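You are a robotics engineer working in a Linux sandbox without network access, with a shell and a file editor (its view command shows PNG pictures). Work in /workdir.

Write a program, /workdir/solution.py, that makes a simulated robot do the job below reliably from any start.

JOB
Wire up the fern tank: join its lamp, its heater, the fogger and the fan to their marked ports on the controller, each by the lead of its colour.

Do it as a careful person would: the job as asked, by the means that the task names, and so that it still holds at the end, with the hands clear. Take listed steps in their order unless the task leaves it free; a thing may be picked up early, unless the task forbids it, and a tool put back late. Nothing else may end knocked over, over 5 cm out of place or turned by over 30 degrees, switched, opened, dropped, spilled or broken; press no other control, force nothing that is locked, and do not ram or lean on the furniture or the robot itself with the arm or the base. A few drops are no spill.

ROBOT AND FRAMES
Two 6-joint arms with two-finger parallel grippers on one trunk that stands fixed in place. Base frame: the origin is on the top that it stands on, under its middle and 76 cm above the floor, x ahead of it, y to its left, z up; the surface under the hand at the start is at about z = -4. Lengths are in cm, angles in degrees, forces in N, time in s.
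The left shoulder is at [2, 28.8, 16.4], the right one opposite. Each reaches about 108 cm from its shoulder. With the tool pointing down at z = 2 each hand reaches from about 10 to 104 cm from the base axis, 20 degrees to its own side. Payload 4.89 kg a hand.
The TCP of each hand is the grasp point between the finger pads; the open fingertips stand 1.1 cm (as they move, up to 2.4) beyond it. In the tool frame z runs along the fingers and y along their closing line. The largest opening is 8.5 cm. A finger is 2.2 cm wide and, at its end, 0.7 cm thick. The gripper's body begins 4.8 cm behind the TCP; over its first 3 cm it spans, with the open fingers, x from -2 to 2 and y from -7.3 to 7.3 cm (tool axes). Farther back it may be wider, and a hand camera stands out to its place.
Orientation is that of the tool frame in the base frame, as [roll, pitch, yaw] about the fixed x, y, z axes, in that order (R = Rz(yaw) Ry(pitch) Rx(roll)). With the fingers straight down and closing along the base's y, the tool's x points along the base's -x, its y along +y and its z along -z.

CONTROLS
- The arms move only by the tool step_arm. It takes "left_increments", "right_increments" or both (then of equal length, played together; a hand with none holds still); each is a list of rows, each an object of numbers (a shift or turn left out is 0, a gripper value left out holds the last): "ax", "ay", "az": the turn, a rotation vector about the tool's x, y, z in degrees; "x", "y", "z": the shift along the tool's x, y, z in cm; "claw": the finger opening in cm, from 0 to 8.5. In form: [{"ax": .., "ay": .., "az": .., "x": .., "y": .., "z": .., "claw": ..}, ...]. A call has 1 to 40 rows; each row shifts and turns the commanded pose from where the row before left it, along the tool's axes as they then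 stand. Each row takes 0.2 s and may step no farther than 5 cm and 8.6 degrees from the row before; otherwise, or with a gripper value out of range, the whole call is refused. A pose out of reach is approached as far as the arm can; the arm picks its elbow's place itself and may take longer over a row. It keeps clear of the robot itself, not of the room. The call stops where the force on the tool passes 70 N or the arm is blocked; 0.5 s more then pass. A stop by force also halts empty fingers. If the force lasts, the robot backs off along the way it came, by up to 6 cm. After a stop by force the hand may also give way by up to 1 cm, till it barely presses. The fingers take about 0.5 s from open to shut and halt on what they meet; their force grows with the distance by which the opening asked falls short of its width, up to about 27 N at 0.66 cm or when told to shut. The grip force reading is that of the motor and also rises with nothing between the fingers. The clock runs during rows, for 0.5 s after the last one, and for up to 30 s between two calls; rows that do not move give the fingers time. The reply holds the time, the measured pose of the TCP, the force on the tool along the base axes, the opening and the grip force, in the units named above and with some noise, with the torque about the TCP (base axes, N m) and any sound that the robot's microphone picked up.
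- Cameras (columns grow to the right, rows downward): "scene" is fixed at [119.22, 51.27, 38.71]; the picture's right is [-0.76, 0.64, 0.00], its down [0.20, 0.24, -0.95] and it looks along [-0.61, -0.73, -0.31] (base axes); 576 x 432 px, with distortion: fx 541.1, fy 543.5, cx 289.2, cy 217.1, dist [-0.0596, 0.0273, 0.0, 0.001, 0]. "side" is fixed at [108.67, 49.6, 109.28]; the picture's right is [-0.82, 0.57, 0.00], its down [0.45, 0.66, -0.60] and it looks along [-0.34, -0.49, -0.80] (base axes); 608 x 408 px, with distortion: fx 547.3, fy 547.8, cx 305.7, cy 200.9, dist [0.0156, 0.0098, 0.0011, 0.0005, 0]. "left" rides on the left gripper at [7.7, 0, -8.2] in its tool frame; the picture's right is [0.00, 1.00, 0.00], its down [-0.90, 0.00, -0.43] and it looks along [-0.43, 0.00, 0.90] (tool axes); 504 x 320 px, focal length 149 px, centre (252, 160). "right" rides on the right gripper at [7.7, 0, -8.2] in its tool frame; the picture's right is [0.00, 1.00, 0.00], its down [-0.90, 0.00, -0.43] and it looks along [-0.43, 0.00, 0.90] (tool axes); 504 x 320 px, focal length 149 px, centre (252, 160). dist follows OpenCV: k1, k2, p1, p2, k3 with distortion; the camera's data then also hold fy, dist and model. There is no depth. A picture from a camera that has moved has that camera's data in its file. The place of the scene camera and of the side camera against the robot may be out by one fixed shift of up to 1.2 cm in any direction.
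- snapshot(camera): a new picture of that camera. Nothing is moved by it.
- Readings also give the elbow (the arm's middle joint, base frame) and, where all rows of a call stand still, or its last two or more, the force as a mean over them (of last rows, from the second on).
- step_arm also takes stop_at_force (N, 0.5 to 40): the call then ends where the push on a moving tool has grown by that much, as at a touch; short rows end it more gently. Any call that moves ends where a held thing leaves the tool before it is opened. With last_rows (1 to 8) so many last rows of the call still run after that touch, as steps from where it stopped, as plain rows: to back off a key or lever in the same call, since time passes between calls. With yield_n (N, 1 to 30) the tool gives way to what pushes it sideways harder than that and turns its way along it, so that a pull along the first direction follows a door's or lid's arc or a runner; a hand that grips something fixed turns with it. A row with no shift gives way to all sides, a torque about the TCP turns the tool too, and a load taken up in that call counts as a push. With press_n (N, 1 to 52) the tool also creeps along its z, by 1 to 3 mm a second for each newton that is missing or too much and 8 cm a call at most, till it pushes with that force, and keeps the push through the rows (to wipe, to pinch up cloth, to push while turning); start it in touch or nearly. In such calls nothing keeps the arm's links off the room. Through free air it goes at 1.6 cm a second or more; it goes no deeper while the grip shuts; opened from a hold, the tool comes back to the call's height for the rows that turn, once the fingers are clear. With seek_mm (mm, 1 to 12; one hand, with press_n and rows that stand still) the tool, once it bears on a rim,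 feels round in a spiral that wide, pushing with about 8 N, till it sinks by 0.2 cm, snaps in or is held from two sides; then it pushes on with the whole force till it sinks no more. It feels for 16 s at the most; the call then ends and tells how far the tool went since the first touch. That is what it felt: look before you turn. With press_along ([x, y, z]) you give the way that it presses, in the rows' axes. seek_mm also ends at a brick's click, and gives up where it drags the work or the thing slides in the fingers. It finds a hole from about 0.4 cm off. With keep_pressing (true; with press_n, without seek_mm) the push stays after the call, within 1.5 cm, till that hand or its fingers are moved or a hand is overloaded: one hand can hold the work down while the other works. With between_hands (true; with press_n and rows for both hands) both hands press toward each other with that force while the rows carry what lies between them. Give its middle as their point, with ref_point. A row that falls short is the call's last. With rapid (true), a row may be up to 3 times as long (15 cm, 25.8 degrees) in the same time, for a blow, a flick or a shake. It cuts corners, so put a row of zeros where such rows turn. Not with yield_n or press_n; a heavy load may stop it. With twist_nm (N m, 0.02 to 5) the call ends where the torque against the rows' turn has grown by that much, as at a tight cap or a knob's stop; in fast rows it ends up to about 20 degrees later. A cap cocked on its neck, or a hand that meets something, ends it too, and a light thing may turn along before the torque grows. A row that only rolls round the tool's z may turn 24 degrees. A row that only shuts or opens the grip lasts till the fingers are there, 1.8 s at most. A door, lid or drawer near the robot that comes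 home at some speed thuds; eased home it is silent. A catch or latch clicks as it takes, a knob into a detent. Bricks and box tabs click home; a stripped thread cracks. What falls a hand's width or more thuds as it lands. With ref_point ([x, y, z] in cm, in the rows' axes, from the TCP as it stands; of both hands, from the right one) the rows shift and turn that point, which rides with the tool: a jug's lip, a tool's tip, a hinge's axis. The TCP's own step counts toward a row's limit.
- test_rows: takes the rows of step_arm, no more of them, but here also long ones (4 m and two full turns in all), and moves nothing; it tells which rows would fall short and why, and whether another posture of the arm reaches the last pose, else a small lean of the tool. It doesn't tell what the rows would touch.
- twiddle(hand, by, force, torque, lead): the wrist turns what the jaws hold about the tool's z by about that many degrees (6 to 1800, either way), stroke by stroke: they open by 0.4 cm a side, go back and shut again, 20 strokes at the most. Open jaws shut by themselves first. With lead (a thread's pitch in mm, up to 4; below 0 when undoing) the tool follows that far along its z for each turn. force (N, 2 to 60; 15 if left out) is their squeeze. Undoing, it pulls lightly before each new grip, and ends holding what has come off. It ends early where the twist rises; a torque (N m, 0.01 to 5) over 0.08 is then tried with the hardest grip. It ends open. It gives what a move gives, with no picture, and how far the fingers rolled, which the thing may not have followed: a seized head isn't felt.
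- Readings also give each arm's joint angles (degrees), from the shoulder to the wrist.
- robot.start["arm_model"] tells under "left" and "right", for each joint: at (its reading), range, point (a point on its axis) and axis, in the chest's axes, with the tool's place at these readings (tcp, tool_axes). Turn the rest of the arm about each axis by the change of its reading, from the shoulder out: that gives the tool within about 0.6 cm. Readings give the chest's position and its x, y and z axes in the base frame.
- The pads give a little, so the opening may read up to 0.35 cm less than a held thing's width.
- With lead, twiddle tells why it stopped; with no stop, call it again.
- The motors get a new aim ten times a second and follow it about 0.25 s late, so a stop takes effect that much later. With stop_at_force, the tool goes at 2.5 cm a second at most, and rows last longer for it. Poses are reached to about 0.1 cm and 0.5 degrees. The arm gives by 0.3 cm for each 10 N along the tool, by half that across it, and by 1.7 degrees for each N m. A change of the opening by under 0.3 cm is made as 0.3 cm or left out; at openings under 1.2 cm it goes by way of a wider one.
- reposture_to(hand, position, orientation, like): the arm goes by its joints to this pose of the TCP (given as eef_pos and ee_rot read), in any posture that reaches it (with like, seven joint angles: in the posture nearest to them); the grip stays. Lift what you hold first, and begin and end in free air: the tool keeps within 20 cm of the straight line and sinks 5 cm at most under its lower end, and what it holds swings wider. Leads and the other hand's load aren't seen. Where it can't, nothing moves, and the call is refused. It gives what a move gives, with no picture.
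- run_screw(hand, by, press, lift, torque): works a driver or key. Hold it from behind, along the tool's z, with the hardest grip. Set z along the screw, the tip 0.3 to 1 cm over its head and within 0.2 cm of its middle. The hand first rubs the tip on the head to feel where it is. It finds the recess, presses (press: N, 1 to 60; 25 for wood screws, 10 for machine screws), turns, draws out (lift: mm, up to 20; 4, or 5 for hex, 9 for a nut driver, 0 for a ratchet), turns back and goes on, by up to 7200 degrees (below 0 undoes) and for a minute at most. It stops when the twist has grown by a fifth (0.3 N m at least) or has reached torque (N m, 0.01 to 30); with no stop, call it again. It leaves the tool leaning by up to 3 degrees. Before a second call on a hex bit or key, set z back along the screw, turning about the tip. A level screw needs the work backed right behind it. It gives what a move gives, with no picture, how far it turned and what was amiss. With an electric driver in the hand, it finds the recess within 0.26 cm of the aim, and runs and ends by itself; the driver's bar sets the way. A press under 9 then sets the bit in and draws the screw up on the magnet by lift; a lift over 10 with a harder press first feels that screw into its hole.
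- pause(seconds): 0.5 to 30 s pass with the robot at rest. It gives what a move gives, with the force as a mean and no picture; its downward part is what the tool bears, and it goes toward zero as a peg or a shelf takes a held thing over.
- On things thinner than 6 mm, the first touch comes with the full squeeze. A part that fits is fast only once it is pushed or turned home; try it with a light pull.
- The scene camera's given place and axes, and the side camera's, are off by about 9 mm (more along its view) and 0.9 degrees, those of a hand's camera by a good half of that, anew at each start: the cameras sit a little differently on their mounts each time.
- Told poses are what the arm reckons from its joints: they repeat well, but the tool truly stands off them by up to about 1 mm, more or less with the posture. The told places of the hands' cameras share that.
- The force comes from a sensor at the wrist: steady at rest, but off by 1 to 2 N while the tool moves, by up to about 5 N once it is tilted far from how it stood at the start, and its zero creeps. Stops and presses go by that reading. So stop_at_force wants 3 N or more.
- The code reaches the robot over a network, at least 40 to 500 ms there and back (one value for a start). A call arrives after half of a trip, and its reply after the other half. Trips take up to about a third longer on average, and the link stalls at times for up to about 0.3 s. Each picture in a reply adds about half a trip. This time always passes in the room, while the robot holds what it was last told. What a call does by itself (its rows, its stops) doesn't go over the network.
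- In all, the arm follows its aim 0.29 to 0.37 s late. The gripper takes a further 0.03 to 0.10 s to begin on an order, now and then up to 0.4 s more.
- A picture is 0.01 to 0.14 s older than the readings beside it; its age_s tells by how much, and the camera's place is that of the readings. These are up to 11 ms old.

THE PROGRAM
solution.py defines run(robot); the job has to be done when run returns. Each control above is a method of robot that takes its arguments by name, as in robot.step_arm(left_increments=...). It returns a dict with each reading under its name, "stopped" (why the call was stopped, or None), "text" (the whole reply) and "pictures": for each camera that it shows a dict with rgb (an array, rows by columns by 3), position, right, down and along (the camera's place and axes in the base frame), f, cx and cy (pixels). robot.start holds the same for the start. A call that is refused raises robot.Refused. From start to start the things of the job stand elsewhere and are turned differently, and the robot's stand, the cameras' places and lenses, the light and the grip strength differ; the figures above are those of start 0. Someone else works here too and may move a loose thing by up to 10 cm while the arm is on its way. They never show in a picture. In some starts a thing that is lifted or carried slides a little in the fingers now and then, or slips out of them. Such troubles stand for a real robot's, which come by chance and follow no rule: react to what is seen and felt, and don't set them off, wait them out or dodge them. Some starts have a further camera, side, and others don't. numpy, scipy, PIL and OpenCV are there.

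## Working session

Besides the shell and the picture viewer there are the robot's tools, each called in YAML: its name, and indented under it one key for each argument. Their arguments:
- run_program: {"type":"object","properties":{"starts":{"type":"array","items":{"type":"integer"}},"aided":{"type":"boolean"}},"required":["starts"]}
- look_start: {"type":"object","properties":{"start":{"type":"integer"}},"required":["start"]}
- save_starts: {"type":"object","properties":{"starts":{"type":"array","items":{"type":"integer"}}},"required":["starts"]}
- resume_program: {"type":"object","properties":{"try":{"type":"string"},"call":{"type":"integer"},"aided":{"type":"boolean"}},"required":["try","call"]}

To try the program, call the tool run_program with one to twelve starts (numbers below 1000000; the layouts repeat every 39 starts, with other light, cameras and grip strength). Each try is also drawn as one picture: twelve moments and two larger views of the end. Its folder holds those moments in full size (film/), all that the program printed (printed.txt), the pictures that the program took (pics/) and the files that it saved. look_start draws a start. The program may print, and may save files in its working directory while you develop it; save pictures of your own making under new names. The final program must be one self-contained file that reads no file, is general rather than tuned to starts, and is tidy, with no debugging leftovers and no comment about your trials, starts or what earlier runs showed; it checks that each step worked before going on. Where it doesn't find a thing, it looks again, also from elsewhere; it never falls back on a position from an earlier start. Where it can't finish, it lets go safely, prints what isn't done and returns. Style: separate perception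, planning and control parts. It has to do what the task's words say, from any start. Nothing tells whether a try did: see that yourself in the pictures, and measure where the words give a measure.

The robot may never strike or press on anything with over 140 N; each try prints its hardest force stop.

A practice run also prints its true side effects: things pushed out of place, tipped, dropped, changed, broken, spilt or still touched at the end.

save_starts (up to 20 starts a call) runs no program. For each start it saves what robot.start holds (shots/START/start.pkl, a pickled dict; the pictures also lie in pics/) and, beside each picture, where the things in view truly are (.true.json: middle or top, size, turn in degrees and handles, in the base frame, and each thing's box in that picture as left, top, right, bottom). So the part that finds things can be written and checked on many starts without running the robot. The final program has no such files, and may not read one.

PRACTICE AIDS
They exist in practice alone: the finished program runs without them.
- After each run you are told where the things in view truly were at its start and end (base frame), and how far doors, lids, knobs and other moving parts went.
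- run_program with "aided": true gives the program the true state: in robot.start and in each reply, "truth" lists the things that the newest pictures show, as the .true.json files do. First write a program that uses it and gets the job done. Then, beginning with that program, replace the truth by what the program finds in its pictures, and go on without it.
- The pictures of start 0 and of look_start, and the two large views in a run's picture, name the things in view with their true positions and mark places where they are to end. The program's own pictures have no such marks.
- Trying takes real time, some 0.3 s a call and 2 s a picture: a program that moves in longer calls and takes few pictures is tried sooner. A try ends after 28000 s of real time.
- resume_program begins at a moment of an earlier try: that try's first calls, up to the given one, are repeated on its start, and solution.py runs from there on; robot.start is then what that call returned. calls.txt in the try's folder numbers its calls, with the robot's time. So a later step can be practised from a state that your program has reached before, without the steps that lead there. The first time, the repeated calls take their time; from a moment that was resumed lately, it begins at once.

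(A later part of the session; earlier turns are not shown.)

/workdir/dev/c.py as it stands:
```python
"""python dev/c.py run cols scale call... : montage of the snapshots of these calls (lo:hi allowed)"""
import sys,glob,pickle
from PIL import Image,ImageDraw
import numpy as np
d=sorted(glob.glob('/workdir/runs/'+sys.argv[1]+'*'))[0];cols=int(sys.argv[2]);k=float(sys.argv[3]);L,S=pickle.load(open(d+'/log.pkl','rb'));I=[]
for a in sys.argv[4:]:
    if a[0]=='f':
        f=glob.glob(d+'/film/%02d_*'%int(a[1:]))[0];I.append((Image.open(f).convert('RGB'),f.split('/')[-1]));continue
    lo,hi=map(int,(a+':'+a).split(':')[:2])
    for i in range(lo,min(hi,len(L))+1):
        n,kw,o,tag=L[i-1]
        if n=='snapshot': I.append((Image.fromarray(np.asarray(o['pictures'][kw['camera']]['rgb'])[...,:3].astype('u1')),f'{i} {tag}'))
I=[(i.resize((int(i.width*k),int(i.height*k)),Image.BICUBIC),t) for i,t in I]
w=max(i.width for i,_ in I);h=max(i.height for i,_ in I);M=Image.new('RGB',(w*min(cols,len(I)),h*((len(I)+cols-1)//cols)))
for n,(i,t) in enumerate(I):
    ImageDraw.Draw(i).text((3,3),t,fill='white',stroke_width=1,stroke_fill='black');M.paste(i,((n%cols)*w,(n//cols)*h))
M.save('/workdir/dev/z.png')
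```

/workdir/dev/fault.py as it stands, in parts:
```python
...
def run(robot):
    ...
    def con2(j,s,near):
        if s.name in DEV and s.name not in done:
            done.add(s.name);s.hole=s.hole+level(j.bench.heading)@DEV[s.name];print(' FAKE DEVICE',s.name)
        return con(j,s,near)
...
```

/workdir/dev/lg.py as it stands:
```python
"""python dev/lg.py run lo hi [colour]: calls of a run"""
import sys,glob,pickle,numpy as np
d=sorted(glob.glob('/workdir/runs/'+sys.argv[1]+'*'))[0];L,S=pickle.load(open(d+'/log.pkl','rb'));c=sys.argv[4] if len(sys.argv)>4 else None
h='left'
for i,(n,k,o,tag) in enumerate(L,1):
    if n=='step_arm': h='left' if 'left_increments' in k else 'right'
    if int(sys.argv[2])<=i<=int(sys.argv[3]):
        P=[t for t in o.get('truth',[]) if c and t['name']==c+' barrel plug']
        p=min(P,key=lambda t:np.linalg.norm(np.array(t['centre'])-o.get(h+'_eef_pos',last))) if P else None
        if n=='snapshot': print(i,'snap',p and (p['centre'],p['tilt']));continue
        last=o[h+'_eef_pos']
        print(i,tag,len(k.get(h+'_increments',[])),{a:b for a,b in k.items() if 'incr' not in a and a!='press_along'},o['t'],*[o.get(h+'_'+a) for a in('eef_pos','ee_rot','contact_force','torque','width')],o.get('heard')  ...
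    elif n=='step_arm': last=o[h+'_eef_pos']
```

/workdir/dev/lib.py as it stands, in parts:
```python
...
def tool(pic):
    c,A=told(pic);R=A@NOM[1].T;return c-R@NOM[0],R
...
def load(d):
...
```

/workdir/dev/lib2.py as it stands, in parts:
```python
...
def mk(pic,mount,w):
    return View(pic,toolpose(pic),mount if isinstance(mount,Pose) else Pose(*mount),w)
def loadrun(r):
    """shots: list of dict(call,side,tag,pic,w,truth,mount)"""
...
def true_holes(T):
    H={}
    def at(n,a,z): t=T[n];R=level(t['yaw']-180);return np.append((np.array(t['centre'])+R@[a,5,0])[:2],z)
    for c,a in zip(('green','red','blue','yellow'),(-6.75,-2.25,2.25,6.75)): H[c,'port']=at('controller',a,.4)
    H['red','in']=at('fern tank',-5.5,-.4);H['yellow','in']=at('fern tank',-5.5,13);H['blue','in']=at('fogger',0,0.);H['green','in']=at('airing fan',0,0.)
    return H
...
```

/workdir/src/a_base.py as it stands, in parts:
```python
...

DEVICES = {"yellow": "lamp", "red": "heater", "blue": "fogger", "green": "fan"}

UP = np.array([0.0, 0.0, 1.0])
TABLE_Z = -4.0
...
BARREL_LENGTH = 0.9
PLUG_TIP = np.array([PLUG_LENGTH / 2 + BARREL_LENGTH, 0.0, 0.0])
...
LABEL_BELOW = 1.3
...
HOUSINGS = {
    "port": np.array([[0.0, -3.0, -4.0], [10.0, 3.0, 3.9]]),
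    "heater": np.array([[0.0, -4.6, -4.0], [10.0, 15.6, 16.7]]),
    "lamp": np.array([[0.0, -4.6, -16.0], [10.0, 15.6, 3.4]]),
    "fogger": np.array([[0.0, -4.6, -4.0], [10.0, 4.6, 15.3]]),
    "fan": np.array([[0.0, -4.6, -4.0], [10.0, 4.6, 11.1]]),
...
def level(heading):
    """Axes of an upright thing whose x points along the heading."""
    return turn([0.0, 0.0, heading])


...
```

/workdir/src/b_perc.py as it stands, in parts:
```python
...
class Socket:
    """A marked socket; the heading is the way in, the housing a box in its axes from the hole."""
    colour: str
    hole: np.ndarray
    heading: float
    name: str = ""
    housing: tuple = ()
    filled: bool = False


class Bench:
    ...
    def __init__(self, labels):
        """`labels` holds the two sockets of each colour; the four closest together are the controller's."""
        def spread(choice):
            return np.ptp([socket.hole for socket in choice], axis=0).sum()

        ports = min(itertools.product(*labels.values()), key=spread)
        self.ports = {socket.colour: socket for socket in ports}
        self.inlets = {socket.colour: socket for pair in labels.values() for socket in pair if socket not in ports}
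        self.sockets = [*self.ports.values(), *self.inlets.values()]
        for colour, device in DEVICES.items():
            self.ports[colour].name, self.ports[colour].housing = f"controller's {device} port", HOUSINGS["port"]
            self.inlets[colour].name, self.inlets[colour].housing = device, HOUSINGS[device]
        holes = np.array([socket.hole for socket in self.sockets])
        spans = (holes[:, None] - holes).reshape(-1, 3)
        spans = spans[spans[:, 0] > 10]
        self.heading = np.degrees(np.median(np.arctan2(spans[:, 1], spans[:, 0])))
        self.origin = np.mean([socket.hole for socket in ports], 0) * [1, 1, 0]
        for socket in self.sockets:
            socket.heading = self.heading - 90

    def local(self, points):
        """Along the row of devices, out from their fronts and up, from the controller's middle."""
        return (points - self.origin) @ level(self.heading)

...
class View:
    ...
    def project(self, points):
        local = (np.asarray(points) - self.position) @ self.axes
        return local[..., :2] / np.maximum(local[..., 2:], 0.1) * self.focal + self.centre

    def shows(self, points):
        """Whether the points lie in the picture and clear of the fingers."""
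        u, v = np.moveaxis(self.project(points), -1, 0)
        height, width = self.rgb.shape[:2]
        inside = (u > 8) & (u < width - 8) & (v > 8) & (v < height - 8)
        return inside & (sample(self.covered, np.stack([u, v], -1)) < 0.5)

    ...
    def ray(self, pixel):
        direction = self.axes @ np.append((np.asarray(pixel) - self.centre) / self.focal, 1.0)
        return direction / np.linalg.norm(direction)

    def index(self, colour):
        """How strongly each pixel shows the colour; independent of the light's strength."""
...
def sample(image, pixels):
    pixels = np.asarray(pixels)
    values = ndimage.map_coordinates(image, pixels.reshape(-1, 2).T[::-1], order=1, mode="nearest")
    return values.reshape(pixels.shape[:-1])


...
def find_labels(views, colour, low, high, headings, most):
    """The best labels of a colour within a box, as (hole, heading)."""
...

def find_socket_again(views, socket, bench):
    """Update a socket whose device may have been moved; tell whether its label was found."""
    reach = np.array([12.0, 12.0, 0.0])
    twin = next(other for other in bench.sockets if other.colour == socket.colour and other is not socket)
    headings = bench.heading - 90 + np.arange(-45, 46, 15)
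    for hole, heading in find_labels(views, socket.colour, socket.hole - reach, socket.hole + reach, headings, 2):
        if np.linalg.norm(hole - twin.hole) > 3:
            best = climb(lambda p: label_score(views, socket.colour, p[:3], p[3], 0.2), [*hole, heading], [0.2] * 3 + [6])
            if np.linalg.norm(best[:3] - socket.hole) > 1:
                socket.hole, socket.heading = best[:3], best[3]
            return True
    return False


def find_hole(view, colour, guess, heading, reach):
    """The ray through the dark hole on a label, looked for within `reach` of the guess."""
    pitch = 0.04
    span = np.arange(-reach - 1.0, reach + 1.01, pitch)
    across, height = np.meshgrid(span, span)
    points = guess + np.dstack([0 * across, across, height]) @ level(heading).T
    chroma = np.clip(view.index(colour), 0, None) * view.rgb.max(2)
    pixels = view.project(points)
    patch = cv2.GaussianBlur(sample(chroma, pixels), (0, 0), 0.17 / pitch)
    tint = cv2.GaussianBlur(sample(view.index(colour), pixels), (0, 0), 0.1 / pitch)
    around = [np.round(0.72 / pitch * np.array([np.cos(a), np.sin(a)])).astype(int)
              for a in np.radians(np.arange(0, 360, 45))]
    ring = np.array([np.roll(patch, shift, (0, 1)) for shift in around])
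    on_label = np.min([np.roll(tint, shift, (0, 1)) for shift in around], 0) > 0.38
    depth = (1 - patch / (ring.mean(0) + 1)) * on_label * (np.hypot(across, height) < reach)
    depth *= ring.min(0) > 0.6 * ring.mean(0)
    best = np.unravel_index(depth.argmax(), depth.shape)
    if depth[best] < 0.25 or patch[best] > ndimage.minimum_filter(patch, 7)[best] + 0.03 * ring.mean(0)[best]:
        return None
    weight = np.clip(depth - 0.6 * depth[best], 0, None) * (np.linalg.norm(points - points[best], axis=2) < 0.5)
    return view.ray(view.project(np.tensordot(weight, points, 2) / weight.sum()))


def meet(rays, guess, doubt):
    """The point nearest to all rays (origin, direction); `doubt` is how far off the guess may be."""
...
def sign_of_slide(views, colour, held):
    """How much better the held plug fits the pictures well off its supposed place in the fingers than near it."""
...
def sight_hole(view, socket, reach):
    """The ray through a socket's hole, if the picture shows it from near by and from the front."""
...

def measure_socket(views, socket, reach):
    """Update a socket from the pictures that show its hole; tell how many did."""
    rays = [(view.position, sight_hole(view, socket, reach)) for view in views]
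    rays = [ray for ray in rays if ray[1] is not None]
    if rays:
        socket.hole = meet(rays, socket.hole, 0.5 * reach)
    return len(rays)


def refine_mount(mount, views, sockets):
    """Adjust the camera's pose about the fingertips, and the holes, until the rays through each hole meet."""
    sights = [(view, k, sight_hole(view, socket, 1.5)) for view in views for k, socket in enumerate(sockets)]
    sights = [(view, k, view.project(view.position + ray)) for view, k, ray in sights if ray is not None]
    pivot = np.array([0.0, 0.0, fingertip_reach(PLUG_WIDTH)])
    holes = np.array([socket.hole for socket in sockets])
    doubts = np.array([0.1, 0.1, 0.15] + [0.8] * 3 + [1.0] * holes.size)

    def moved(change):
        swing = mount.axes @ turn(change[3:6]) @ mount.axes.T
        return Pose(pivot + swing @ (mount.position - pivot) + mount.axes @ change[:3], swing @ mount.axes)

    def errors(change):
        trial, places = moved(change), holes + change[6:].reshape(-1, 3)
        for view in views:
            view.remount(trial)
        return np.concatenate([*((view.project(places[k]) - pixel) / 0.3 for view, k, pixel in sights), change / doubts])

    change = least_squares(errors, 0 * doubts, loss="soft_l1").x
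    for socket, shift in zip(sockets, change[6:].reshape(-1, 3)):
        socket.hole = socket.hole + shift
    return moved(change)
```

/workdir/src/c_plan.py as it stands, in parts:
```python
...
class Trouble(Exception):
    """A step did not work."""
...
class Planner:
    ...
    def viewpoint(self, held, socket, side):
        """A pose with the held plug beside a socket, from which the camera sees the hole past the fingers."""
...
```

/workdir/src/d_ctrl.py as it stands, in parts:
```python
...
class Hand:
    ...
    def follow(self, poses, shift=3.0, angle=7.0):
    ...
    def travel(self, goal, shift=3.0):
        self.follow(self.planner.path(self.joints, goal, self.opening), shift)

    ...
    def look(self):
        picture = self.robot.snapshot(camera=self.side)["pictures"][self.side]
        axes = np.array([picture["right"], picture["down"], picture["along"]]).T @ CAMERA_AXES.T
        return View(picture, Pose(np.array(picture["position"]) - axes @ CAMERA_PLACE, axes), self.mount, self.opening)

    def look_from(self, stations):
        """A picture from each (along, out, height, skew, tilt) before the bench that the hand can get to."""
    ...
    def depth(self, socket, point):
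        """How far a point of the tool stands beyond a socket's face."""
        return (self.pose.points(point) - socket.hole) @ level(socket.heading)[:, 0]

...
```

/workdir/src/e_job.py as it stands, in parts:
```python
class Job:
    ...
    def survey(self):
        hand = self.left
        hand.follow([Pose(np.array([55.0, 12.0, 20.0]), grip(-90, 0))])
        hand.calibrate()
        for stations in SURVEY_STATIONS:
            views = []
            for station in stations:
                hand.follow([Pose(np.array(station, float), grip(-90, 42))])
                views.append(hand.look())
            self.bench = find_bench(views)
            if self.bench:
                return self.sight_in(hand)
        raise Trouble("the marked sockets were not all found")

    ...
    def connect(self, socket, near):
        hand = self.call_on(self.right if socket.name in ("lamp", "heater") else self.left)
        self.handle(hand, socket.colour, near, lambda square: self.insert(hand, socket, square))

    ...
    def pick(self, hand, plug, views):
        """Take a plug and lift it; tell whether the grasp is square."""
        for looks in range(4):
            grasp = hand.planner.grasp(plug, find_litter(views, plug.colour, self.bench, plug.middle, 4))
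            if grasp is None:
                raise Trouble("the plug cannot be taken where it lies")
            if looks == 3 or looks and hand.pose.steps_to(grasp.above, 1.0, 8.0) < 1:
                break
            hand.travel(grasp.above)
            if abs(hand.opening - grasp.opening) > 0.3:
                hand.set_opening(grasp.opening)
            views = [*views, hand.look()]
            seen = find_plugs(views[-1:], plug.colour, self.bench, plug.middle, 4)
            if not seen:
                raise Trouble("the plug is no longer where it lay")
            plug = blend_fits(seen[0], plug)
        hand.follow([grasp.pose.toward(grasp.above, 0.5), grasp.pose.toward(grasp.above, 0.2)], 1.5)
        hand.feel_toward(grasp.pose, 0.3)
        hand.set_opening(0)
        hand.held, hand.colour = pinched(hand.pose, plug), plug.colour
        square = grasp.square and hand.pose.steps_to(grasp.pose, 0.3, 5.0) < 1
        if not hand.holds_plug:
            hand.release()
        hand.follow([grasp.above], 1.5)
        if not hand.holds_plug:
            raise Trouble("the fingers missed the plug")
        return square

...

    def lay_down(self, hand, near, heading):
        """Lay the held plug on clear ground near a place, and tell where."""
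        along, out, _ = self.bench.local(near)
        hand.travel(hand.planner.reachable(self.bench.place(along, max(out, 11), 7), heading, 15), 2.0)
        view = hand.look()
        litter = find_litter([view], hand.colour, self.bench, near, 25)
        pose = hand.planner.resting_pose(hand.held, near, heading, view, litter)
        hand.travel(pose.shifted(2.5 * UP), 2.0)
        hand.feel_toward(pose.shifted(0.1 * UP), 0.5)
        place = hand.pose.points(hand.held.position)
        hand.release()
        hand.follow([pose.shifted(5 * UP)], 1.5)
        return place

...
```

```bash
cd /workdir && cut -c1-120 runs/031_start21/printed.txt | head -70; echo ======; cut -c1-120 runs/031_start18/printed.txt | head -40
```

```text
 FAKE DEVICE heater
 ! #57 insert  row 13 (right hand): the force on the tool changed by as muc 
 ! #61 insert  row 12 (right hand): the force on the tool changed by as muc 
 FAKE LEAD #74 yellow
 SLID #78 pick -0.7,0.0,0.0,0.3
Taking the yellow lead again: the plug needs a better grasp.
 FAKE LEAD #115 yellow
 SLID #119 pick -0.9,0.1,0.1,1.9
 ! #125 insert  row 17 (left hand): the force on the tool changed by as much 
 SLID #126 insert -1.0,0.1,-0.2,4.0
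 SLID #127 insert -0.3,0.1,-0.2,4.0
 SLID #147 insert -0.0,-0.1,-0.0,5.9
 ! #148 insert  row 14 (left hand): the force on the tool changed by as much 
 ! #149 insert snap  
 FAKE LEAD #196 blue
 SLID #200 pick -0.9,-0.1,0.0,-4.0
 SLID #203 lay_down -0.9,-0.1,0.0,3.0
 ! #206 lay_down  row 7 (left hand): the force on the tool changed by as much  
 FAKE LEAD #214 blue
 SLID #218 pick -0.6,-0.0,0.0,1.0
 FAKE DEVICE fogger
 FAKE LEAD #233 blue
 SLID #237 pick -0.9,0.0,0.1,-0.4
Taking the blue lead again: the hole of the fogger was not where it was expected.
 ! #269 insert  row 15 (left hand): the force on the tool changed by as much 
 ! #273 insert  row 13 (left hand): the force on the tool changed by as much 
 ! #277 insert  row 13 (left hand): the force on the tool changed by as much 
 ! #281 insert  row 13 (left hand): the force on the tool changed by as much 
 ! #285 insert  row 15 (left hand): the force on the tool changed by as much 
 MOVED #288 insert fogger -0.5,-0.8,0.0,-355.0
Taking the blue lead again: the plug does not go into the fogger.
 ! #310 insert  row 12 (left hand): the force on the tool changed by as much 
 ! #314 insert  row 9 (left hand): the force on the tool changed by as much  
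 ! #318 insert  row 10 (left hand): the force on the tool changed by as much 
 ! #322 insert  row 11 (left hand): the force on the tool changed by as much 
 ! #326 insert  row 11 (left hand): the force on the tool changed by as much 
Taking the blue lead again: the plug does not go into the fogger.
 FAKE LEAD #341 blue
 SLID #345 pick -0.8,0.1,0.1,-0.7
 ! #351 insert  row 16 (left hand): the force on the tool changed by as much 
 ! #355 insert  row 13 (left hand): the force on the tool changed by as much 
 ! #359 insert  row 13 (left hand): the force on the tool changed by as much 
 ! #363 insert  row 13 (left hand): the force on the tool changed by as much 
 ! #367 insert  row 14 (left hand): the force on the tool changed by as much 
Taking the blue lead again: the plug does not go into the fogger.
 FAKE LEAD #382 blue
 SLID #386 pick -0.7,0.0,0.1,1.0
 ! #392 insert  row 16 (left hand): the force on the tool changed by as much 
 ! #396 insert  row 13 (left hand): the force on the tool changed by as much 
 ! #400 insert  row 14 (left hand): the force on the tool changed by as much 
 ! #404 insert  row 14 (left hand): the force on the tool changed by as much 
 SLID #405 insert -0.9,-0.5,-2.3,0.9
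 SLID #406 insert -0.3,-0.7,-2.3,0.7
 ! #408 insert  row 10 (left hand): the force on the tool changed by as much 
 SLID #409 insert 3.1,-0.3,-5.3,0.6
Taking the blue lead again: the plug does not go into the fogger.
 FAKE LEAD #417 blue
Taking the blue lead again: the plug cannot be taken where it lies.
 ! #433 insert  row 12 (left hand): the force on the tool changed by as much 
 ! #437 insert  row 9 (left hand): the force on the tool changed by as much  
 ! #441 insert  row 10 (left hand): the force on the tool changed by as much 
 ! #445 insert  row 9 (left hand): the force on the tool changed by as much  
 ! #449 insert  row 12 (left hand): the force on the tool changed by as much 
Taking the blue lead again: the plug does not go into the fogger.
 FAKE LEAD #464 green
 SLID #468 pick -0.9,0.0,0.0,1.0
 ! #474 insert  row 18 (left hand): the force on the tool changed by as much 
 SLID #476 insert -0.2,0.1,-0.1,-0.5
 FAKE LEAD #495 blue
 SLID #499 pick -0.9,0.1,0.1,2.9
======
 FAKE DEVICE heater
 FAKE LEAD #47 red
 SLID #51 pick -0.8,0.0,0.0,-0.0
 SLID #58 insert -0.8,-0.2,-1.4,6.2
 SLID #60 insert -0.3,0.8,-2.0,7.9
 SLID #62 insert 4.3,0.1,-4.8,7.9
Taking the red lead again: the plug does not go into the heater.
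 ODD #68 113s found red 18.3,0.7 106 sc 0.57 ('0.9,0.1,0.9', 82)
Taking the red lead again: the plug cannot be taken where it lies.
 ODD #72 117s found red 18.3,0.7 108 sc 0.57 ('0.8,0.1,0.9', 82)
Taking the red lead again: the plug cannot be taken where it lies.
 ODD #76 122s found red 18.4,0.9 -55 sc 0.57 ('-0.7,-0.0,0.9', 82)
Taking the red lead again: the plug cannot be taken where it lies.
 ODD #80 126s found red 18.4,0.8 -55 sc 0.59 ('-0.7,0.0,0.9', 82)
Taking the red lead again: the plug cannot be taken where it lies.
 ODD #84 130s found red 18.5,0.8 -56 sc 0.57 ('-0.8,-0.0,0.8', 82)
Taking the red lead again: the plug cannot be taken where it lies.
 ODD #88 135s found red 18.4,0.9 -56 sc 0.58 ('-0.7,-0.0,0.9', 82)
Taking the red lead again: the plug cannot be taken where it lies.
 FAKE LEAD #94 yellow
 SLID #98 pick -0.8,0.0,-0.0,0.5
Taking the yellow lead again: the plug needs a better grasp.
 ODD #108 164s found yellow 21.7,9.1 -15 sc 0.64 ('-0.0,0.0,0.2', 82)
 FAKE LEAD #110 yellow
 SLID #114 pick -0.9,0.0,0.2,8.0
 ! #121 insert  row 18 (right hand): the force on the tool changed by as muc 
 SLID #122 insert -1.0,-0.1,-0.4,6.5
 ! #125 insert  row 8 (right hand): the force on the tool changed by as much 
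 ! #127 insert  row 16 (right hand): the force on the tool changed by as muc 
 ! #128 insert  row 7 (right hand): the force on the tool changed by as much 
 ! #130 insert  row 16 (right hand): the force on the tool changed by as muc 
 ! #131 insert  row 8 (right hand): the force on the tool changed by as much 
 ! #133 insert  row 16 (right hand): the force on the tool changed by as muc 
 ! #134 insert  row 7 (right hand): the force on the tool changed by as much 
 SLID #135 insert -0.5,0.0,-0.5,5.0
 ! #136 insert  row 16 (right hand): the force on the tool changed by as muc 
 ! #137 insert  row 7 (right hand): the force on the tool changed by as much 
Taking the yellow lead again: the plug does not go into the lamp.
 SLID #139 lay_down -0.6,0.0,-0.4,-4.3
 SLID #141 lay_down -0.5,0.0,-0.5,4.9
```

```bash
cd /workdir && for a in "031_start21 850 858 blue" "031_start21 926 943 blue"; do echo $a; python dev/lg.py $a | sed -E "s/'ref_point': \[[^]]*\]//; s/\(.* hand\): the force on the tool changed by as much as was asked; the//" | cut -c1-220; done; python dev/c.py 031_start21 2 1.5 929:931
```

```text
031_start21 850 858 blue
850 insert 8 {} 1548.7 [48.42, -18.88, 2.18] [-179.9, 29.5, 76.5] [0.7, -1.5, 0.1] [0.18, 0.12, -0.05] 1.32    ([48.3, -19.3, 0.2], 86)
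851 insert 18 {'stop_at_force': 18.0} 1552.5 [48.08, -20.92, 2.17] [179.8, 28.9, 76.7] [2.5, 0.1, -1.4] [0.14, 0.01, 0.05] 1.32   stopped in row 16   ([48.0, -21.3, 0.2], 85)
852 insert 21 {'press_n': 20.0, } 1557.3 [48.08, -21.07, 2.17] [179.9, 28.9, 76.9] [6.7, 16.4, -0.3] [0.48, -0.11, 0.13] 1.32    ([48.0, -21.4, 0.2], 85)
853 insert 1 {} 1558.2 [48.09, -21.04, 2.15] [179.8, 29.4, 76.7] [5.4, 8.1, -1.0] [0.32, 0.0, 0.05] 1.32    ([48.0, -21.4, 0.2], 86)
854 insert 5 {} 1559.9 [48.15, -19.16, 2.59] [-179.6, 30.0, 76.5] [0.0, -1.8, -0.7] [0.17, 0.04, -0.01] 1.32    ([48.0, -19.6, 0.6], 86)
855 insert 16 {'stop_at_force': 18.0} 1563.1 [47.8, -20.78, 2.52] [-179.6, 29.6, 76.6] [-0.8, 0.0, -0.8] [0.14, 0.03, 0.01] 1.32   stopped in row 13   ([47.7, -21.2, 0.5], 86)
856 insert 21 {'press_n': 20.0, } 1568.0 [47.77, -20.83, 2.52] [-179.4, 29.2, 76.9] [0.8, 18.0, 0.6] [0.55, 0.01, -0.07] 1.32    ([47.7, -21.2, 0.5], 86)
857 insert 1 {} 1568.9 [47.76, -20.81, 2.54] [-179.6, 29.5, 76.8] [0.9, 6.2, 1.0] [0.31, 0.13, -0.08] 1.32    ([47.6, -21.2, 0.5], 86)
858 insert 5 {} 1570.6 [48.36, -19.09, 1.74] [179.9, 30.3, 76.5] [0.6, -1.5, 0.5] [0.19, 0.09, -0.04] 1.32    ([48.3, -19.5, -0.3], 87)
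031_start21 926 943 blue
926 pick 1 {} 1705.0 [49.02, -11.98, -0.25] [180.0, 29.9, 75.3] [-0.2, -0.9, -0.2] [0.1, 0.04, 0.01] 1.32    ([48.6, -13.4, -2.3], 88)
927 pick 6 {} 1707.0 [48.91, -12.03, 4.2] [-179.8, 30.3, 76.0] [0.9, -1.4, -1.5] [0.07, 0.19, -0.07] 1.32    ([48.5, -13.4, 2.2], 89)
928 aim 6 {} 1708.9 [44.77, -16.25, 5.58] [-180.0, 29.9, 76.3] [0.1, -0.9, -1.0] [0.03, 0.05, 0.0] 1.32    ([44.4, -17.6, 3.5], 88)
929 snap ([44.4, -17.6, 3.5], 88)
930 aim 7 {} 1711.1 [52.85, -18.13, 5.5] [179.7, 30.0, 76.6] [-0.2, -0.6, -1.0] [-0.02, 0.02, 0.05] 1.28    ([52.5, -19.5, 3.5], 88)
931 snap ([52.5, -19.5, 3.5], 88)
932 insert 8 {} 1713.6 [48.38, -19.03, 2.16] [-179.7, 29.8, 76.9] [-0.6, -0.8, -0.7] [0.06, -0.03, 0.04] 1.28    ([48.0, -20.4, 0.1], 88)
933 insert 18 {'stop_at_force': 18.0} 1716.5 [48.28, -20.24, 2.15] [179.9, 29.3, 76.8] [2.5, -0.8, -1.3] [0.24, -0.02, 0.09] 1.28   stopped in row 12   ([48.0, -21.6, 0.1], 88)
934 insert 21 {'press_n': 20.0, } 1721.4 [48.26, -20.44, 2.18] [-179.7, 28.8, 77.3] [4.9, 17.3, 1.3] [0.49, -0.05, 0.01] 1.28    ([47.9, -21.8, 0.1], 87)
935 insert 1 {} 1722.3 [48.25, -20.4, 2.15] [-180.0, 29.2, 77.1] [5.8, 6.1, -1.3] [0.36, -0.04, 0.08] 1.28    ([47.9, -21.8, 0.1], 87)
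936 insert 4 {} 1723.8 [48.12, -19.26, 2.56] [-179.7, 30.4, 76.4] [0.3, -1.8, -1.0] [0.16, 0.06, -0.03] 1.28    ([47.8, -20.7, 0.5], 89)
937 insert 16 {'stop_at_force': 18.0} 1726.1 [47.97, -20.11, 2.5] [-179.5, 30.3, 76.3] [0.2, 0.1, -1.3] [0.09, 0.1, -0.03] 1.28   stopped in row 9  c ([47.6, -21.5, 0.5], 89)
938 insert 21 {'press_n': 20.0, } 1731.0 [47.94, -20.17, 2.54] [-179.6, 29.4, 76.4] [1.6, 17.9, -0.3] [0.53, 0.08, -0.13] 1.28    ([47.6, -21.5, 0.5], 88)
939 insert 1 {} 1731.8 [47.94, -20.14, 2.55] [-179.7, 30.3, 76.2] [0.4, 6.5, 0.5] [0.24, 0.06, -0.05] 1.28    ([47.6, -21.5, 0.5], 89)
940 insert 4 {} 1733.3 [48.27, -19.38, 1.71] [180.0, 30.0, 76.6] [-0.4, -1.4, -0.6] [0.14, -0.01, 0.05] 1.28    ([47.9, -20.8, -0.3], 88)
941 insert 16 {'stop_at_force': 18.0} 1735.7 [48.14, -20.16, 1.82] [180.0, 29.8, 76.5] [0.5, 0.7, -0.4] [0.05, 0.06, 0.01] 1.28   stopped in row 9  c ([47.8, -21.5, -0.2], 88)
942 insert 21 {'press_n': 20.0, } 1740.6 [48.11, -20.2, 1.78] [-179.8, 29.3, 76.6] [1.2, 18.7, 3.4] [0.45, 0.11, -0.15] 1.28    ([47.8, -21.6, -0.3], 88)
943 insert 1 {} 1741.5 [48.08, -20.17, 1.77] [180.0, 29.7, 76.5] [0.1, 7.2, 0.9] [0.2, 0.06, -0.05] 1.28    ([47.7, -21.6, -0.3], 88)
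```

```bash
cd /workdir && for a in "031_start18 52 62 red" "031_start21 52 64 red" "031_start18 120 128 yellow" "031_start21 124 129 yellow"; do echo $a; python dev/lg.py $a | sed -E "s/'ref_point': \[[^]]*\]//; s/\(.* hand\): the force on the tool changed by as much as was asked; the//" | cut -c1-200; done; python dev/c.py 031_start18 2 1.5 52:56; python - <<'E'
import json,glob
for f in sorted(glob.glob('/workdir/shots/*/pics/*scene.true.json'),key=lambda f:int(f.split('/')[3])):
    J={t['name']:t for t in json.load(open(f))['things']}
    if 'climate set board' in J: print(f.split('/')[3],[int((J[n]['yaw']-J['climate set board']['yaw']+180)%360-180) for n in('fogger','airing fan','controller','fern tank') if n in J],end='; ')
E
```

```text
031_start18 52 62 red
52 aim 15 {} 89.6 [94.7, -12.91, 7.43] [151.4, 26.6, 78.1] [-0.3, 0.1, -1.0] [-0.06, -0.05, -0.02] 1.29    ([95.6, -13.4, 5.5], 90)
53 snap ([95.6, -13.4, 5.6], 90)
54 aim 6 {} 91.6 [88.26, -13.16, 5.46] [168.7, 29.3, 86.3] [0.0, -0.4, 0.1] [0.07, 0.01, 0.0] 1.29    ([88.6, -13.7, 3.4], 90)
55 snap ([88.6, -13.7, 3.4], 90)
56 insert 9 {} 94.3 [93.02, -16.43, 2.22] [162.6, 28.5, 83.5] [-0.2, -0.5, 0.2] [0.09, 0.02, 0.0] 1.29    ([93.6, -16.9, 0.2], 90)
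57 insert 17 {'stop_at_force': 18.0} 98.4 [93.1, -19.27, 2.23] [162.6, 27.8, 83.9] [1.1, 12.4, -1.2] [0.26, -0.03, 0.11] 1.29    ([93.7, -19.7, 0.2], 89)
58 insert 1 {} 100.3 [93.1, -19.27, 2.23] [162.6, 27.8, 83.9] [-0.3, -0.3, -0.2] [0.01, -0.02, 0.0] 1.89    ([93.9, -19.8, -1.2], 83)
59 insert 2 {} 101.4 [93.15, -19.05, 2.22] [162.8, 28.5, 83.5] [-0.2, -0.3, 0.0] [0.03, -0.02, -0.01] 1.89    ([93.9, -19.8, -1.2], 83)
60 insert 1 {} 102.5 [93.15, -19.05, 2.21] [162.8, 28.5, 83.5] [-0.2, -0.2, -0.2] [0.0, -0.03, -0.01] 0.0    ([95.0, -20.0, -1.5], 82)
61 insert 4 {'stop_at_force': 18.0} 104.0 [93.14, -19.82, 2.15] [162.8, 28.5, 83.5] [0.2, -0.3, -0.2] [0.03, 0.04, -0.03] 0.0    ([95.0, -20.0, -1.5], 82)
62 insert 8 {} 106.3 [92.91, -14.43, 5.14] [162.8, 28.5, 83.5] [0.4, -0.1, 0.3] [0.03, 0.05, -0.05] 0.0    ([95.0, -20.0, -1.5], 82)
031_start21 52 64 red
52 aim 16 {} 90.7 [94.94, -12.9, 7.4] [151.1, 27.0, 75.0] [-1.7, 1.9, 0.3] [-0.16, -0.13, 0.03] 1.32    ([95.9, -14.3, 5.5], 92)
53 snap ([95.9, -14.3, 5.5], 92)
54 aim 6 {} 92.7 [88.32, -12.78, 5.35] [168.7, 28.9, 83.7] [-0.1, 0.4, 0.9] [0.06, 0.0, 0.0] 1.28    ([88.7, -14.2, 3.3], 94)
55 snap ([88.6, -14.2, 3.2], 94)
56 insert 9 {} 95.4 [92.82, -16.9, 1.85] [157.3, 28.3, 77.5] [-1.5, 1.1, 0.9] [-0.06, -0.09, 0.06] 1.28    ([93.5, -18.3, -0.1], 95)
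57 insert 17 {'stop_at_force': 18.0} 98.6 [92.76, -18.19, 1.85] [157.1, 27.9, 77.7] [-1.5, 2.5, 1.3] [-0.01, -0.1, 0.09] 1.28   stopped in row 13  ([93.5, -19.6, -0.1], 94)
58 insert 21 {'press_n': 20.0, } 103.5 [92.76, -18.28, 1.91] [157.5, 27.4, 78.4] [-0.2, 19.1, 0.4] [0.39, -0.08, 0.21] 1.28    ([93.5, -19.6, -0.1], 94)
59 insert 1 {} 104.4 [92.76, -18.26, 1.9] [157.2, 27.6, 78.2] [0.2, 11.2, 1.5] [0.08, -0.07, 0.1] 1.28    ([93.5, -19.6, -0.1], 94)
60 insert 4 {} 106.0 [92.89, -17.12, 2.08] [157.0, 28.3, 77.6] [-1.1, 1.0, 0.5] [-0.05, -0.08, 0.01] 1.28    ([93.6, -18.5, 0.1], 95)
61 insert 16 {'stop_at_force': 18.0} 109.1 [92.81, -18.26, 2.15] [157.1, 28.0, 77.9] [-0.3, 3.5, 0.0] [0.03, -0.13, 0.1] 1.28   stopped in row 12  ([93.5, -19.7, 0.2], 94)
62 insert 21 {'press_n': 20.0, } 114.0 [92.77, -18.34, 2.18] [157.2, 27.4, 78.0] [0.6, 19.2, 0.1] [0.26, -0.05, 0.13] 1.28    ([93.5, -19.7, 0.2], 94)
63 insert 1 {} 114.8 [92.8, -18.29, 2.14] [157.4, 28.3, 77.8] [-2.0, 9.4, 1.9] [0.07, -0.03, 0.04] 1.28    ([93.5, -19.7, 0.2], 95)
64 insert 5 {} 116.5 [92.9, -17.07, 1.4] [157.2, 28.0, 77.5] [-1.6, 1.3, 1.2] [-0.03, -0.09, 0.07] 1.28    ([93.6, -18.5, -0.6], 94)
031_start18 120 128 yellow
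120 insert 9 {} 184.6 [92.97, -17.31, 15.53] [157.4, 28.1, 80.8] [0.5, 0.1, -0.5] [-0.05, 0.06, -0.08] 1.29    ([93.6, -17.7, 13.8], 83)
121 insert 18 {'stop_at_force': 18.0} 188.9 [93.08, -19.7, 15.51] [157.2, 27.5, 81.2] [3.1, 6.2, -1.8] [0.04, -0.04, 0.05] 1.29   stopped in row 18  ([93.7, -20.1, 13.7], 82)
122 insert 1 {} 190.4 [93.08, -19.69, 15.5] [157.3, 27.5, 81.3] [-0.1, 0.3, -0.4] [-0.05, -0.02, -0.04] 1.89    ([93.9, -20.0, 13.1], 97)
123 insert 2 {} 191.5 [92.99, -19.24, 15.49] [156.9, 27.9, 80.6] [-0.4, -0.1, -0.4] [-0.03, -0.04, 0.0] 1.89    ([93.9, -20.0, 13.1], 97)
124 insert 1 {} 193.0 [93.0, -19.22, 15.49] [157.4, 28.2, 80.9] [0.5, 0.4, -1.0] [-0.04, -0.05, 0.01] 1.31    ([93.9, -20.0, 13.1], 97)
125 insert 8 {'stop_at_force': 18.0} 195.2 [92.98, -19.35, 15.54] [157.1, 27.5, 81.2] [1.7, 5.3, -0.2] [0.14, -0.03, 0.09] 1.31   stopped in row 8   ([93.9, -20.1, 13.1], 97)
126 insert 5 {} 196.9 [93.0, -17.6, 15.8] [157.2, 28.4, 80.0] [0.2, -0.4, -0.7] [0.03, 0.01, -0.03] 1.31    ([93.9, -18.4, 13.4], 97)
127 insert 16 {'stop_at_force': 18.0} 200.8 [93.03, -19.49, 15.7] [157.2, 27.6, 80.3] [1.9, 4.9, -4.5] [0.14, 0.03, 0.02] 1.29   stopped in row 16  ([93.9, -20.3, 13.3], 95)
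128 insert 7 {'stop_at_force': 18.0} 203.0 [93.04, -19.68, 15.84] [157.6, 27.9, 80.7] [-0.6, 5.6, -2.7] [0.12, 0.04, -0.02] 1.29   stopped in row 7   ([93.9, -20.5, 13.4], 95)
031_start21 124 129 yellow
124 insert 8 {} 220.4 [83.0, -17.2, 2.58] [174.3, 30.4, 86.3] [0.5, -1.3, -0.3] [0.14, 0.08, 0.01] 1.32    ([83.2, -17.6, 0.5], 89)
125 insert 17 {'stop_at_force': 18.0} 224.8 [83.1, -19.66, 2.57] [174.0, 29.9, 86.2] [1.5, 0.4, -0.7] [0.16, 0.08, 0.02] 1.28   stopped in row 17   ([83.3, -20.0, 0.5], 88)
126 insert 1 {} 225.9 [82.93, -19.7, 2.59] [174.3, 30.2, 86.4] [0.7, -1.6, -0.5] [0.16, 0.09, -0.01] 1.89    ([83.2, -20.0, 0.2], 94)
127 insert 2 {} 227.0 [82.94, -19.02, 2.6] [174.3, 30.2, 86.5] [0.7, -1.5, -0.8] [0.14, 0.08, 0.0] 1.89    ([83.2, -20.0, 0.2], 94)
128 insert 1 {} 228.0 [82.98, -19.0, 2.65] [174.3, 30.3, 86.5] [2.0, -0.7, 0.9] [0.11, 0.1, 0.02] 1.32    ([83.2, -19.9, 0.3], 94)
129 insert 8 {'stop_at_force': 18.0} 230.2 [83.08, -19.54, 2.67] [174.5, 29.9, 86.6] [1.3, -0.2, -0.3] [0.24, 0.05, 0.0] 1.32 snap  stopped in row 8  c ([83.3, -20.4, 0.3], 93)
0 [0, 0, 0]; 1 [0, 0]; 2 [-3, 0, 0]; 3 [0, 0, 0]; 4 [-3, 0, 0]; 5 [0, 0, 0]; 6 [0, 0]; 7 [-3, 0, 0]; 9 [-2, 0, 0]; 10 [-4, 0, 0]; 11 [0, 0, 0]; 12 [0, 0, 0]; 13 [0, 0, 0]; 14 [-1, 0, 0]; 15 [0, 0, 0]; 17 [-4, 0, 0]; 18 [-1, 0, 0]; 19 [0, 0, 0]; 21 [-3, 0, 0]; 22 [0, 0, 0]; 23 [-1, 0, 0]; 24 [1, 0, 0]; 25 [-1, 0, 0]; 26 [0, 0]; 27 [0, 0, 0]; 28 [0, 0, 0]; 29 [0, 0, 0]; 30 [-2, 0, 0]; 31 [0, 0]; 32 [-2, 0, 0]; 33 [-2, 0, 0]; 34 [-3, 0, 0]; 35 [0, 0]; 36 [0, 0]; 37 [-2, 0, 0]; 38 [-2, 0, 0]; 47 [0, 0, 0]; 
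```

View /workdir/dev/z.png

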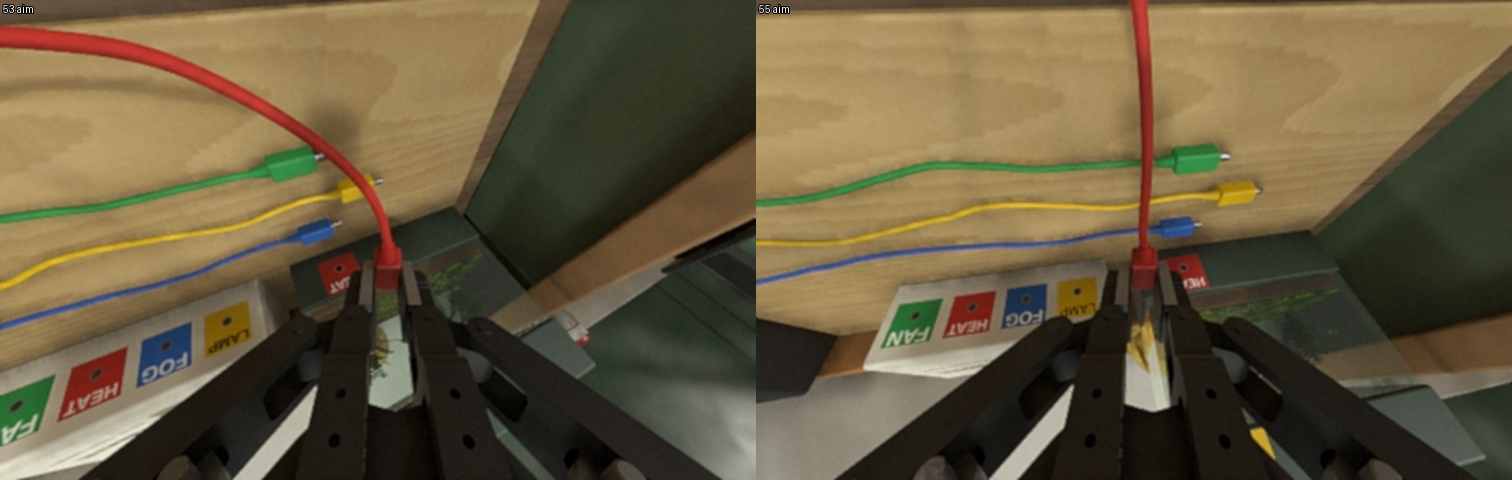

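```bash
cd /workdir && python - <<'E'
def sub(f,a,b):
    s=open(f).read();assert s.count(a)==1,(f,a,s.count(a));open(f,'w').write(s.replace(a,b))
sub('src/b_perc.py','def refine_mount(','''def measure_heading(views, socket):
    """The way into a socket, from the direction of its label's lower edge."""
    headings = socket.heading + np.arange(-20, 20.1, 0.5)
    across, height = np.meshgrid(np.linspace(-1.4, 1.4, 15), np.arange(-0.5, 0.51, 0.04) - LABEL_BELOW)
    points = np.array([socket.hole + np.dstack([0 * across, across, height]) @ level(heading).T for heading in headings])
    scores = 0 * headings
    for view in views:
        tint = sample(view.index(socket.colour), view.project(points)) * view.shows(points).all(1, keepdims=True)
        scores += (tint[:, 5:] - tint[:, :-5]).mean(2).max(1)
    return headings[scores.argmax()]


def refine_mount(''')
E
cat > dev/t.py <<'E'
exec(open('/workdir/dev/lib2.py').read())
from multiprocessing import Pool
def one(r):
    try: S,T=loadrun(r);L,N=pickle.load(open('/workdir/runs/'+r+'/log.pkl','rb'))
    except Exception: return []
    out=[];V=[];T={}
    for e in S:
        for t in e['truth']: T[t['name']]=t
        if e['tag']!='aim' or e['mount'] is None: V=[];continue
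        v=mk(e['pic'],e['mount'],e['w']);V.append(v)
        if len(V)!=2: continue
        H=true_holes(T);c=np.mean([v.tool.points([0,0,2.5]) for v in V],0)+[0,-5,-3.5]
        k=min(H,key=lambda k:np.linalg.norm(H[k]-c));dev='controller' if k[1]=='port' else {'red':'fern tank','yellow':'fern tank','blue':'fogger','green':'airing fan'}[k[0]]
        h=T[dev]['yaw']%360-270;so=Socket(k[0],H[k],h+6)
        n=measure_socket(V,so,1.5)
        out.append((r,e['call'],k,n,measure_heading(V,so)-h,[measure_heading([v],so)-h for v in V]))
    return out
runs=[d.split('/')[-1] for d in sorted(glob.glob('/workdir/runs/02[7-8]*')+glob.glob('/workdir/runs/030*'))]
with Pool(2) as p: O=sum(p.map(one,runs),[])
for k in sorted({o[2] for o in O}):
    Q=[o for o in O if o[2]==k];E=np.array([o[4] for o in Q]);print(k,len(Q),'rays',np.bincount([o[3] for o in Q],minlength=3),'heading',E.mean().round(1),E.std().round(1),E.min(),E.max(),'single',np.mean([o[5] for o in Q],0),np.std([o[5] for o in Q],0))
E
python dev/t.py
```

```text
('blue', 'in') 9 rays [0 0 9] heading 1.0 1.2 -1.0 3.5 single [ 1.   -0.17] [1.05 1.73]
('blue', 'port') 9 rays [0 0 9] heading -0.5 1.4 -2.0 3.0 single [-0.39 -0.11] [1.33 1.66]
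('green', 'in') 9 rays [0 0 9] heading -0.6 1.5 -4.0 1.0 single [ 0.22 -0.22] [1.9  0.89]
('green', 'port') 10 rays [ 0  0 10] heading -0.2 0.8 -1.5 1.5 single [-0.7 -0.4] [1.   1.43]
('red', 'in') 11 rays [ 0  0 11] heading 0.2 0.9 -1.5 1.5 single [0.64 0.05] [0.83 0.78]
('red', 'port') 10 rays [ 0  0 10] heading 0.4 1.0 -2.0 1.5 single [-0.15  0.45] [1.48 1.25]
('yellow', 'in') 9 rays [0 0 9] heading 0.0 1.3 -1.5 2.0 single [0.22 0.22] [1.77 0.95]
('yellow', 'port') 9 rays [0 0 9] heading 0.0 0.8 -1.0 1.5 single [ 0.17 -0.17] [1.29 0.58]
```

```bash
cd /workdir && python - <<'E'
def sub(f,a,b):
    s=open(f).read();assert s.count(a)==1,(f,a,s.count(a));open(f,'w').write(s.replace(a,b))
def between(f,a,b,new):
    s=open(f).read();i=s.index(a);j=s.index(b,i+1);open(f,'w').write(s[:i]+new+s[j:])
P='src/c_plan.py';C='src/d_ctrl.py';J='src/e_job.py';B='src/b_perc.py';A='src/a_base.py'
sub(B,'''    name: str = ""
    housing''','''    name: str = ""
    device: str = ""
    housing''')
between(B,'        for colour, device in DEVICES.items():','        holes = np.array','''        for colour, name in DEVICES.items():
            port, inlet = self.ports[colour], self.inlets[colour]
            port.name, port.device, port.housing = f"controller's {name} port", "controller", HOUSINGS["port"]
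            inlet.name, inlet.device, inlet.housing = name, "tank" if name in TANK_PARTS else name, HOUSINGS[name]
''')
sub(A,'"green": "fan"}\n','"green": "fan"}\nTANK_PARTS = ("lamp", "heater")\n')
sub(B,'''    def local(self, points):''','''    def move_device(self, socket, hole, heading):
        """Give a socket a new place; the other sockets of its device go along."""
        pivot, swing = socket.hole, heading - socket.heading
        for other in self.sockets:
            if other.device == socket.device:
                other.hole, other.heading = hole + level(swing) @ (other.hole - pivot), other.heading + swing

    def local(self, points):''')
between(B,'def find_socket_again(','def find_hole(','')
between(B,'def measure_socket(','def measure_heading(','''def measure_hole(views, socket, sightings=2):
    """Update a socket's hole if enough of the pictures show it, and tell whether they did."""
    rays = [(view.position, sight_hole(view, socket, 1.5)) for view in views]
    rays = [ray for ray in rays if ray[1] is not None]
    if len(rays) >= sightings:
        socket.hole = meet(rays, socket.hole, 0.75)
    return len(rays) >= sightings


''')
sub(B,'np.arange(-20, 20.1, 0.5)','np.arange(-30, 30.1, 0.5)')
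sub(B,'def refine_mount(','''def find_socket_again(views, socket, bench):
    """Look round a socket's last known place for its label, in case the device has been moved."""
    reach = np.array([12.0, 12.0, 0.0])
    twin = next(other for other in bench.sockets if other.colour == socket.colour and other is not socket)
    headings = bench.heading - 90 + np.arange(-45, 46, 15)
    for label in find_labels(views, socket.colour, socket.hole - reach, socket.hole + reach, headings, 2):
        found = Socket(socket.colour, *label)
        if np.linalg.norm(found.hole - twin.hole) > 3:
            measure_hole(views, found)
            return bench.move_device(socket, found.hole, measure_heading(views, found))


def refine_mount(''')
sub(J,'self.right if socket.name in ("lamp", "heater") else','self.right if socket.device == "tank" else')
between(J,'        views = []\n        viewpoints','    def lay_down','''        for sightings in (2, 2, 1):
            viewpoints = [hand.planner.viewpoint(hand.held, socket, side) for side in (-1, 1)]
            views = []
            for pose in sorted(viewpoints, key=lambda pose: np.linalg.norm(pose.position - hand.pose.position)):
                hand.travel(pose, 2.0)
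                views.append(hand.look())
            if not hand.holds_plug or sign_of_slide(views, socket.colour, hand.held) > 0.04:
                raise Trouble("the plug has slid in the fingers")
            if measure_hole(views, socket, sightings):
                heading = measure_heading(views, socket)
                if abs(heading - socket.heading) > 3:
                    socket.heading = heading
                return
            along = self.bench.local(socket.hole)[0]
            views = hand.look_from([(along + side, 17, socket.hole[2] + 8, 0, 35) for side in (-9, 0, 9)])
            find_socket_again(views, socket, self.bench)
        raise Trouble(f"the hole of the {socket.name} is not to be seen")

''')
sub(J,'''            if not hand.holds_plug:
                break
        hand.follow([*approach, at''','''            if not hand.holds_plug or hand.depth(socket, held.points(PLUG_TIP)) > BARREL_LENGTH / 2:
                break
        hand.follow([*approach, at''')
sub('dev/fault.py',"s.hole=s.hole+level(j.bench.heading)@DEV[s.name];","j.bench.move_device(s,s.hole+level(j.bench.heading)@[*DEV[s.name][:2],0],s.heading+DEV[s.name][2]);")
E
grep -n "measure_socket" src/*.py; dev/mkf "SEED=0;P_DROP=0;P_MOVE=0;P_SLIDE=0;P_LEAD=.25;DEV={'fogger':[7,0,0],'heater':[0,3,0],'fan':[0,1,12],\"controller's fan port\":[-4,2,-8]}"; python -c "import solution"
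```

```text
(no output)
```

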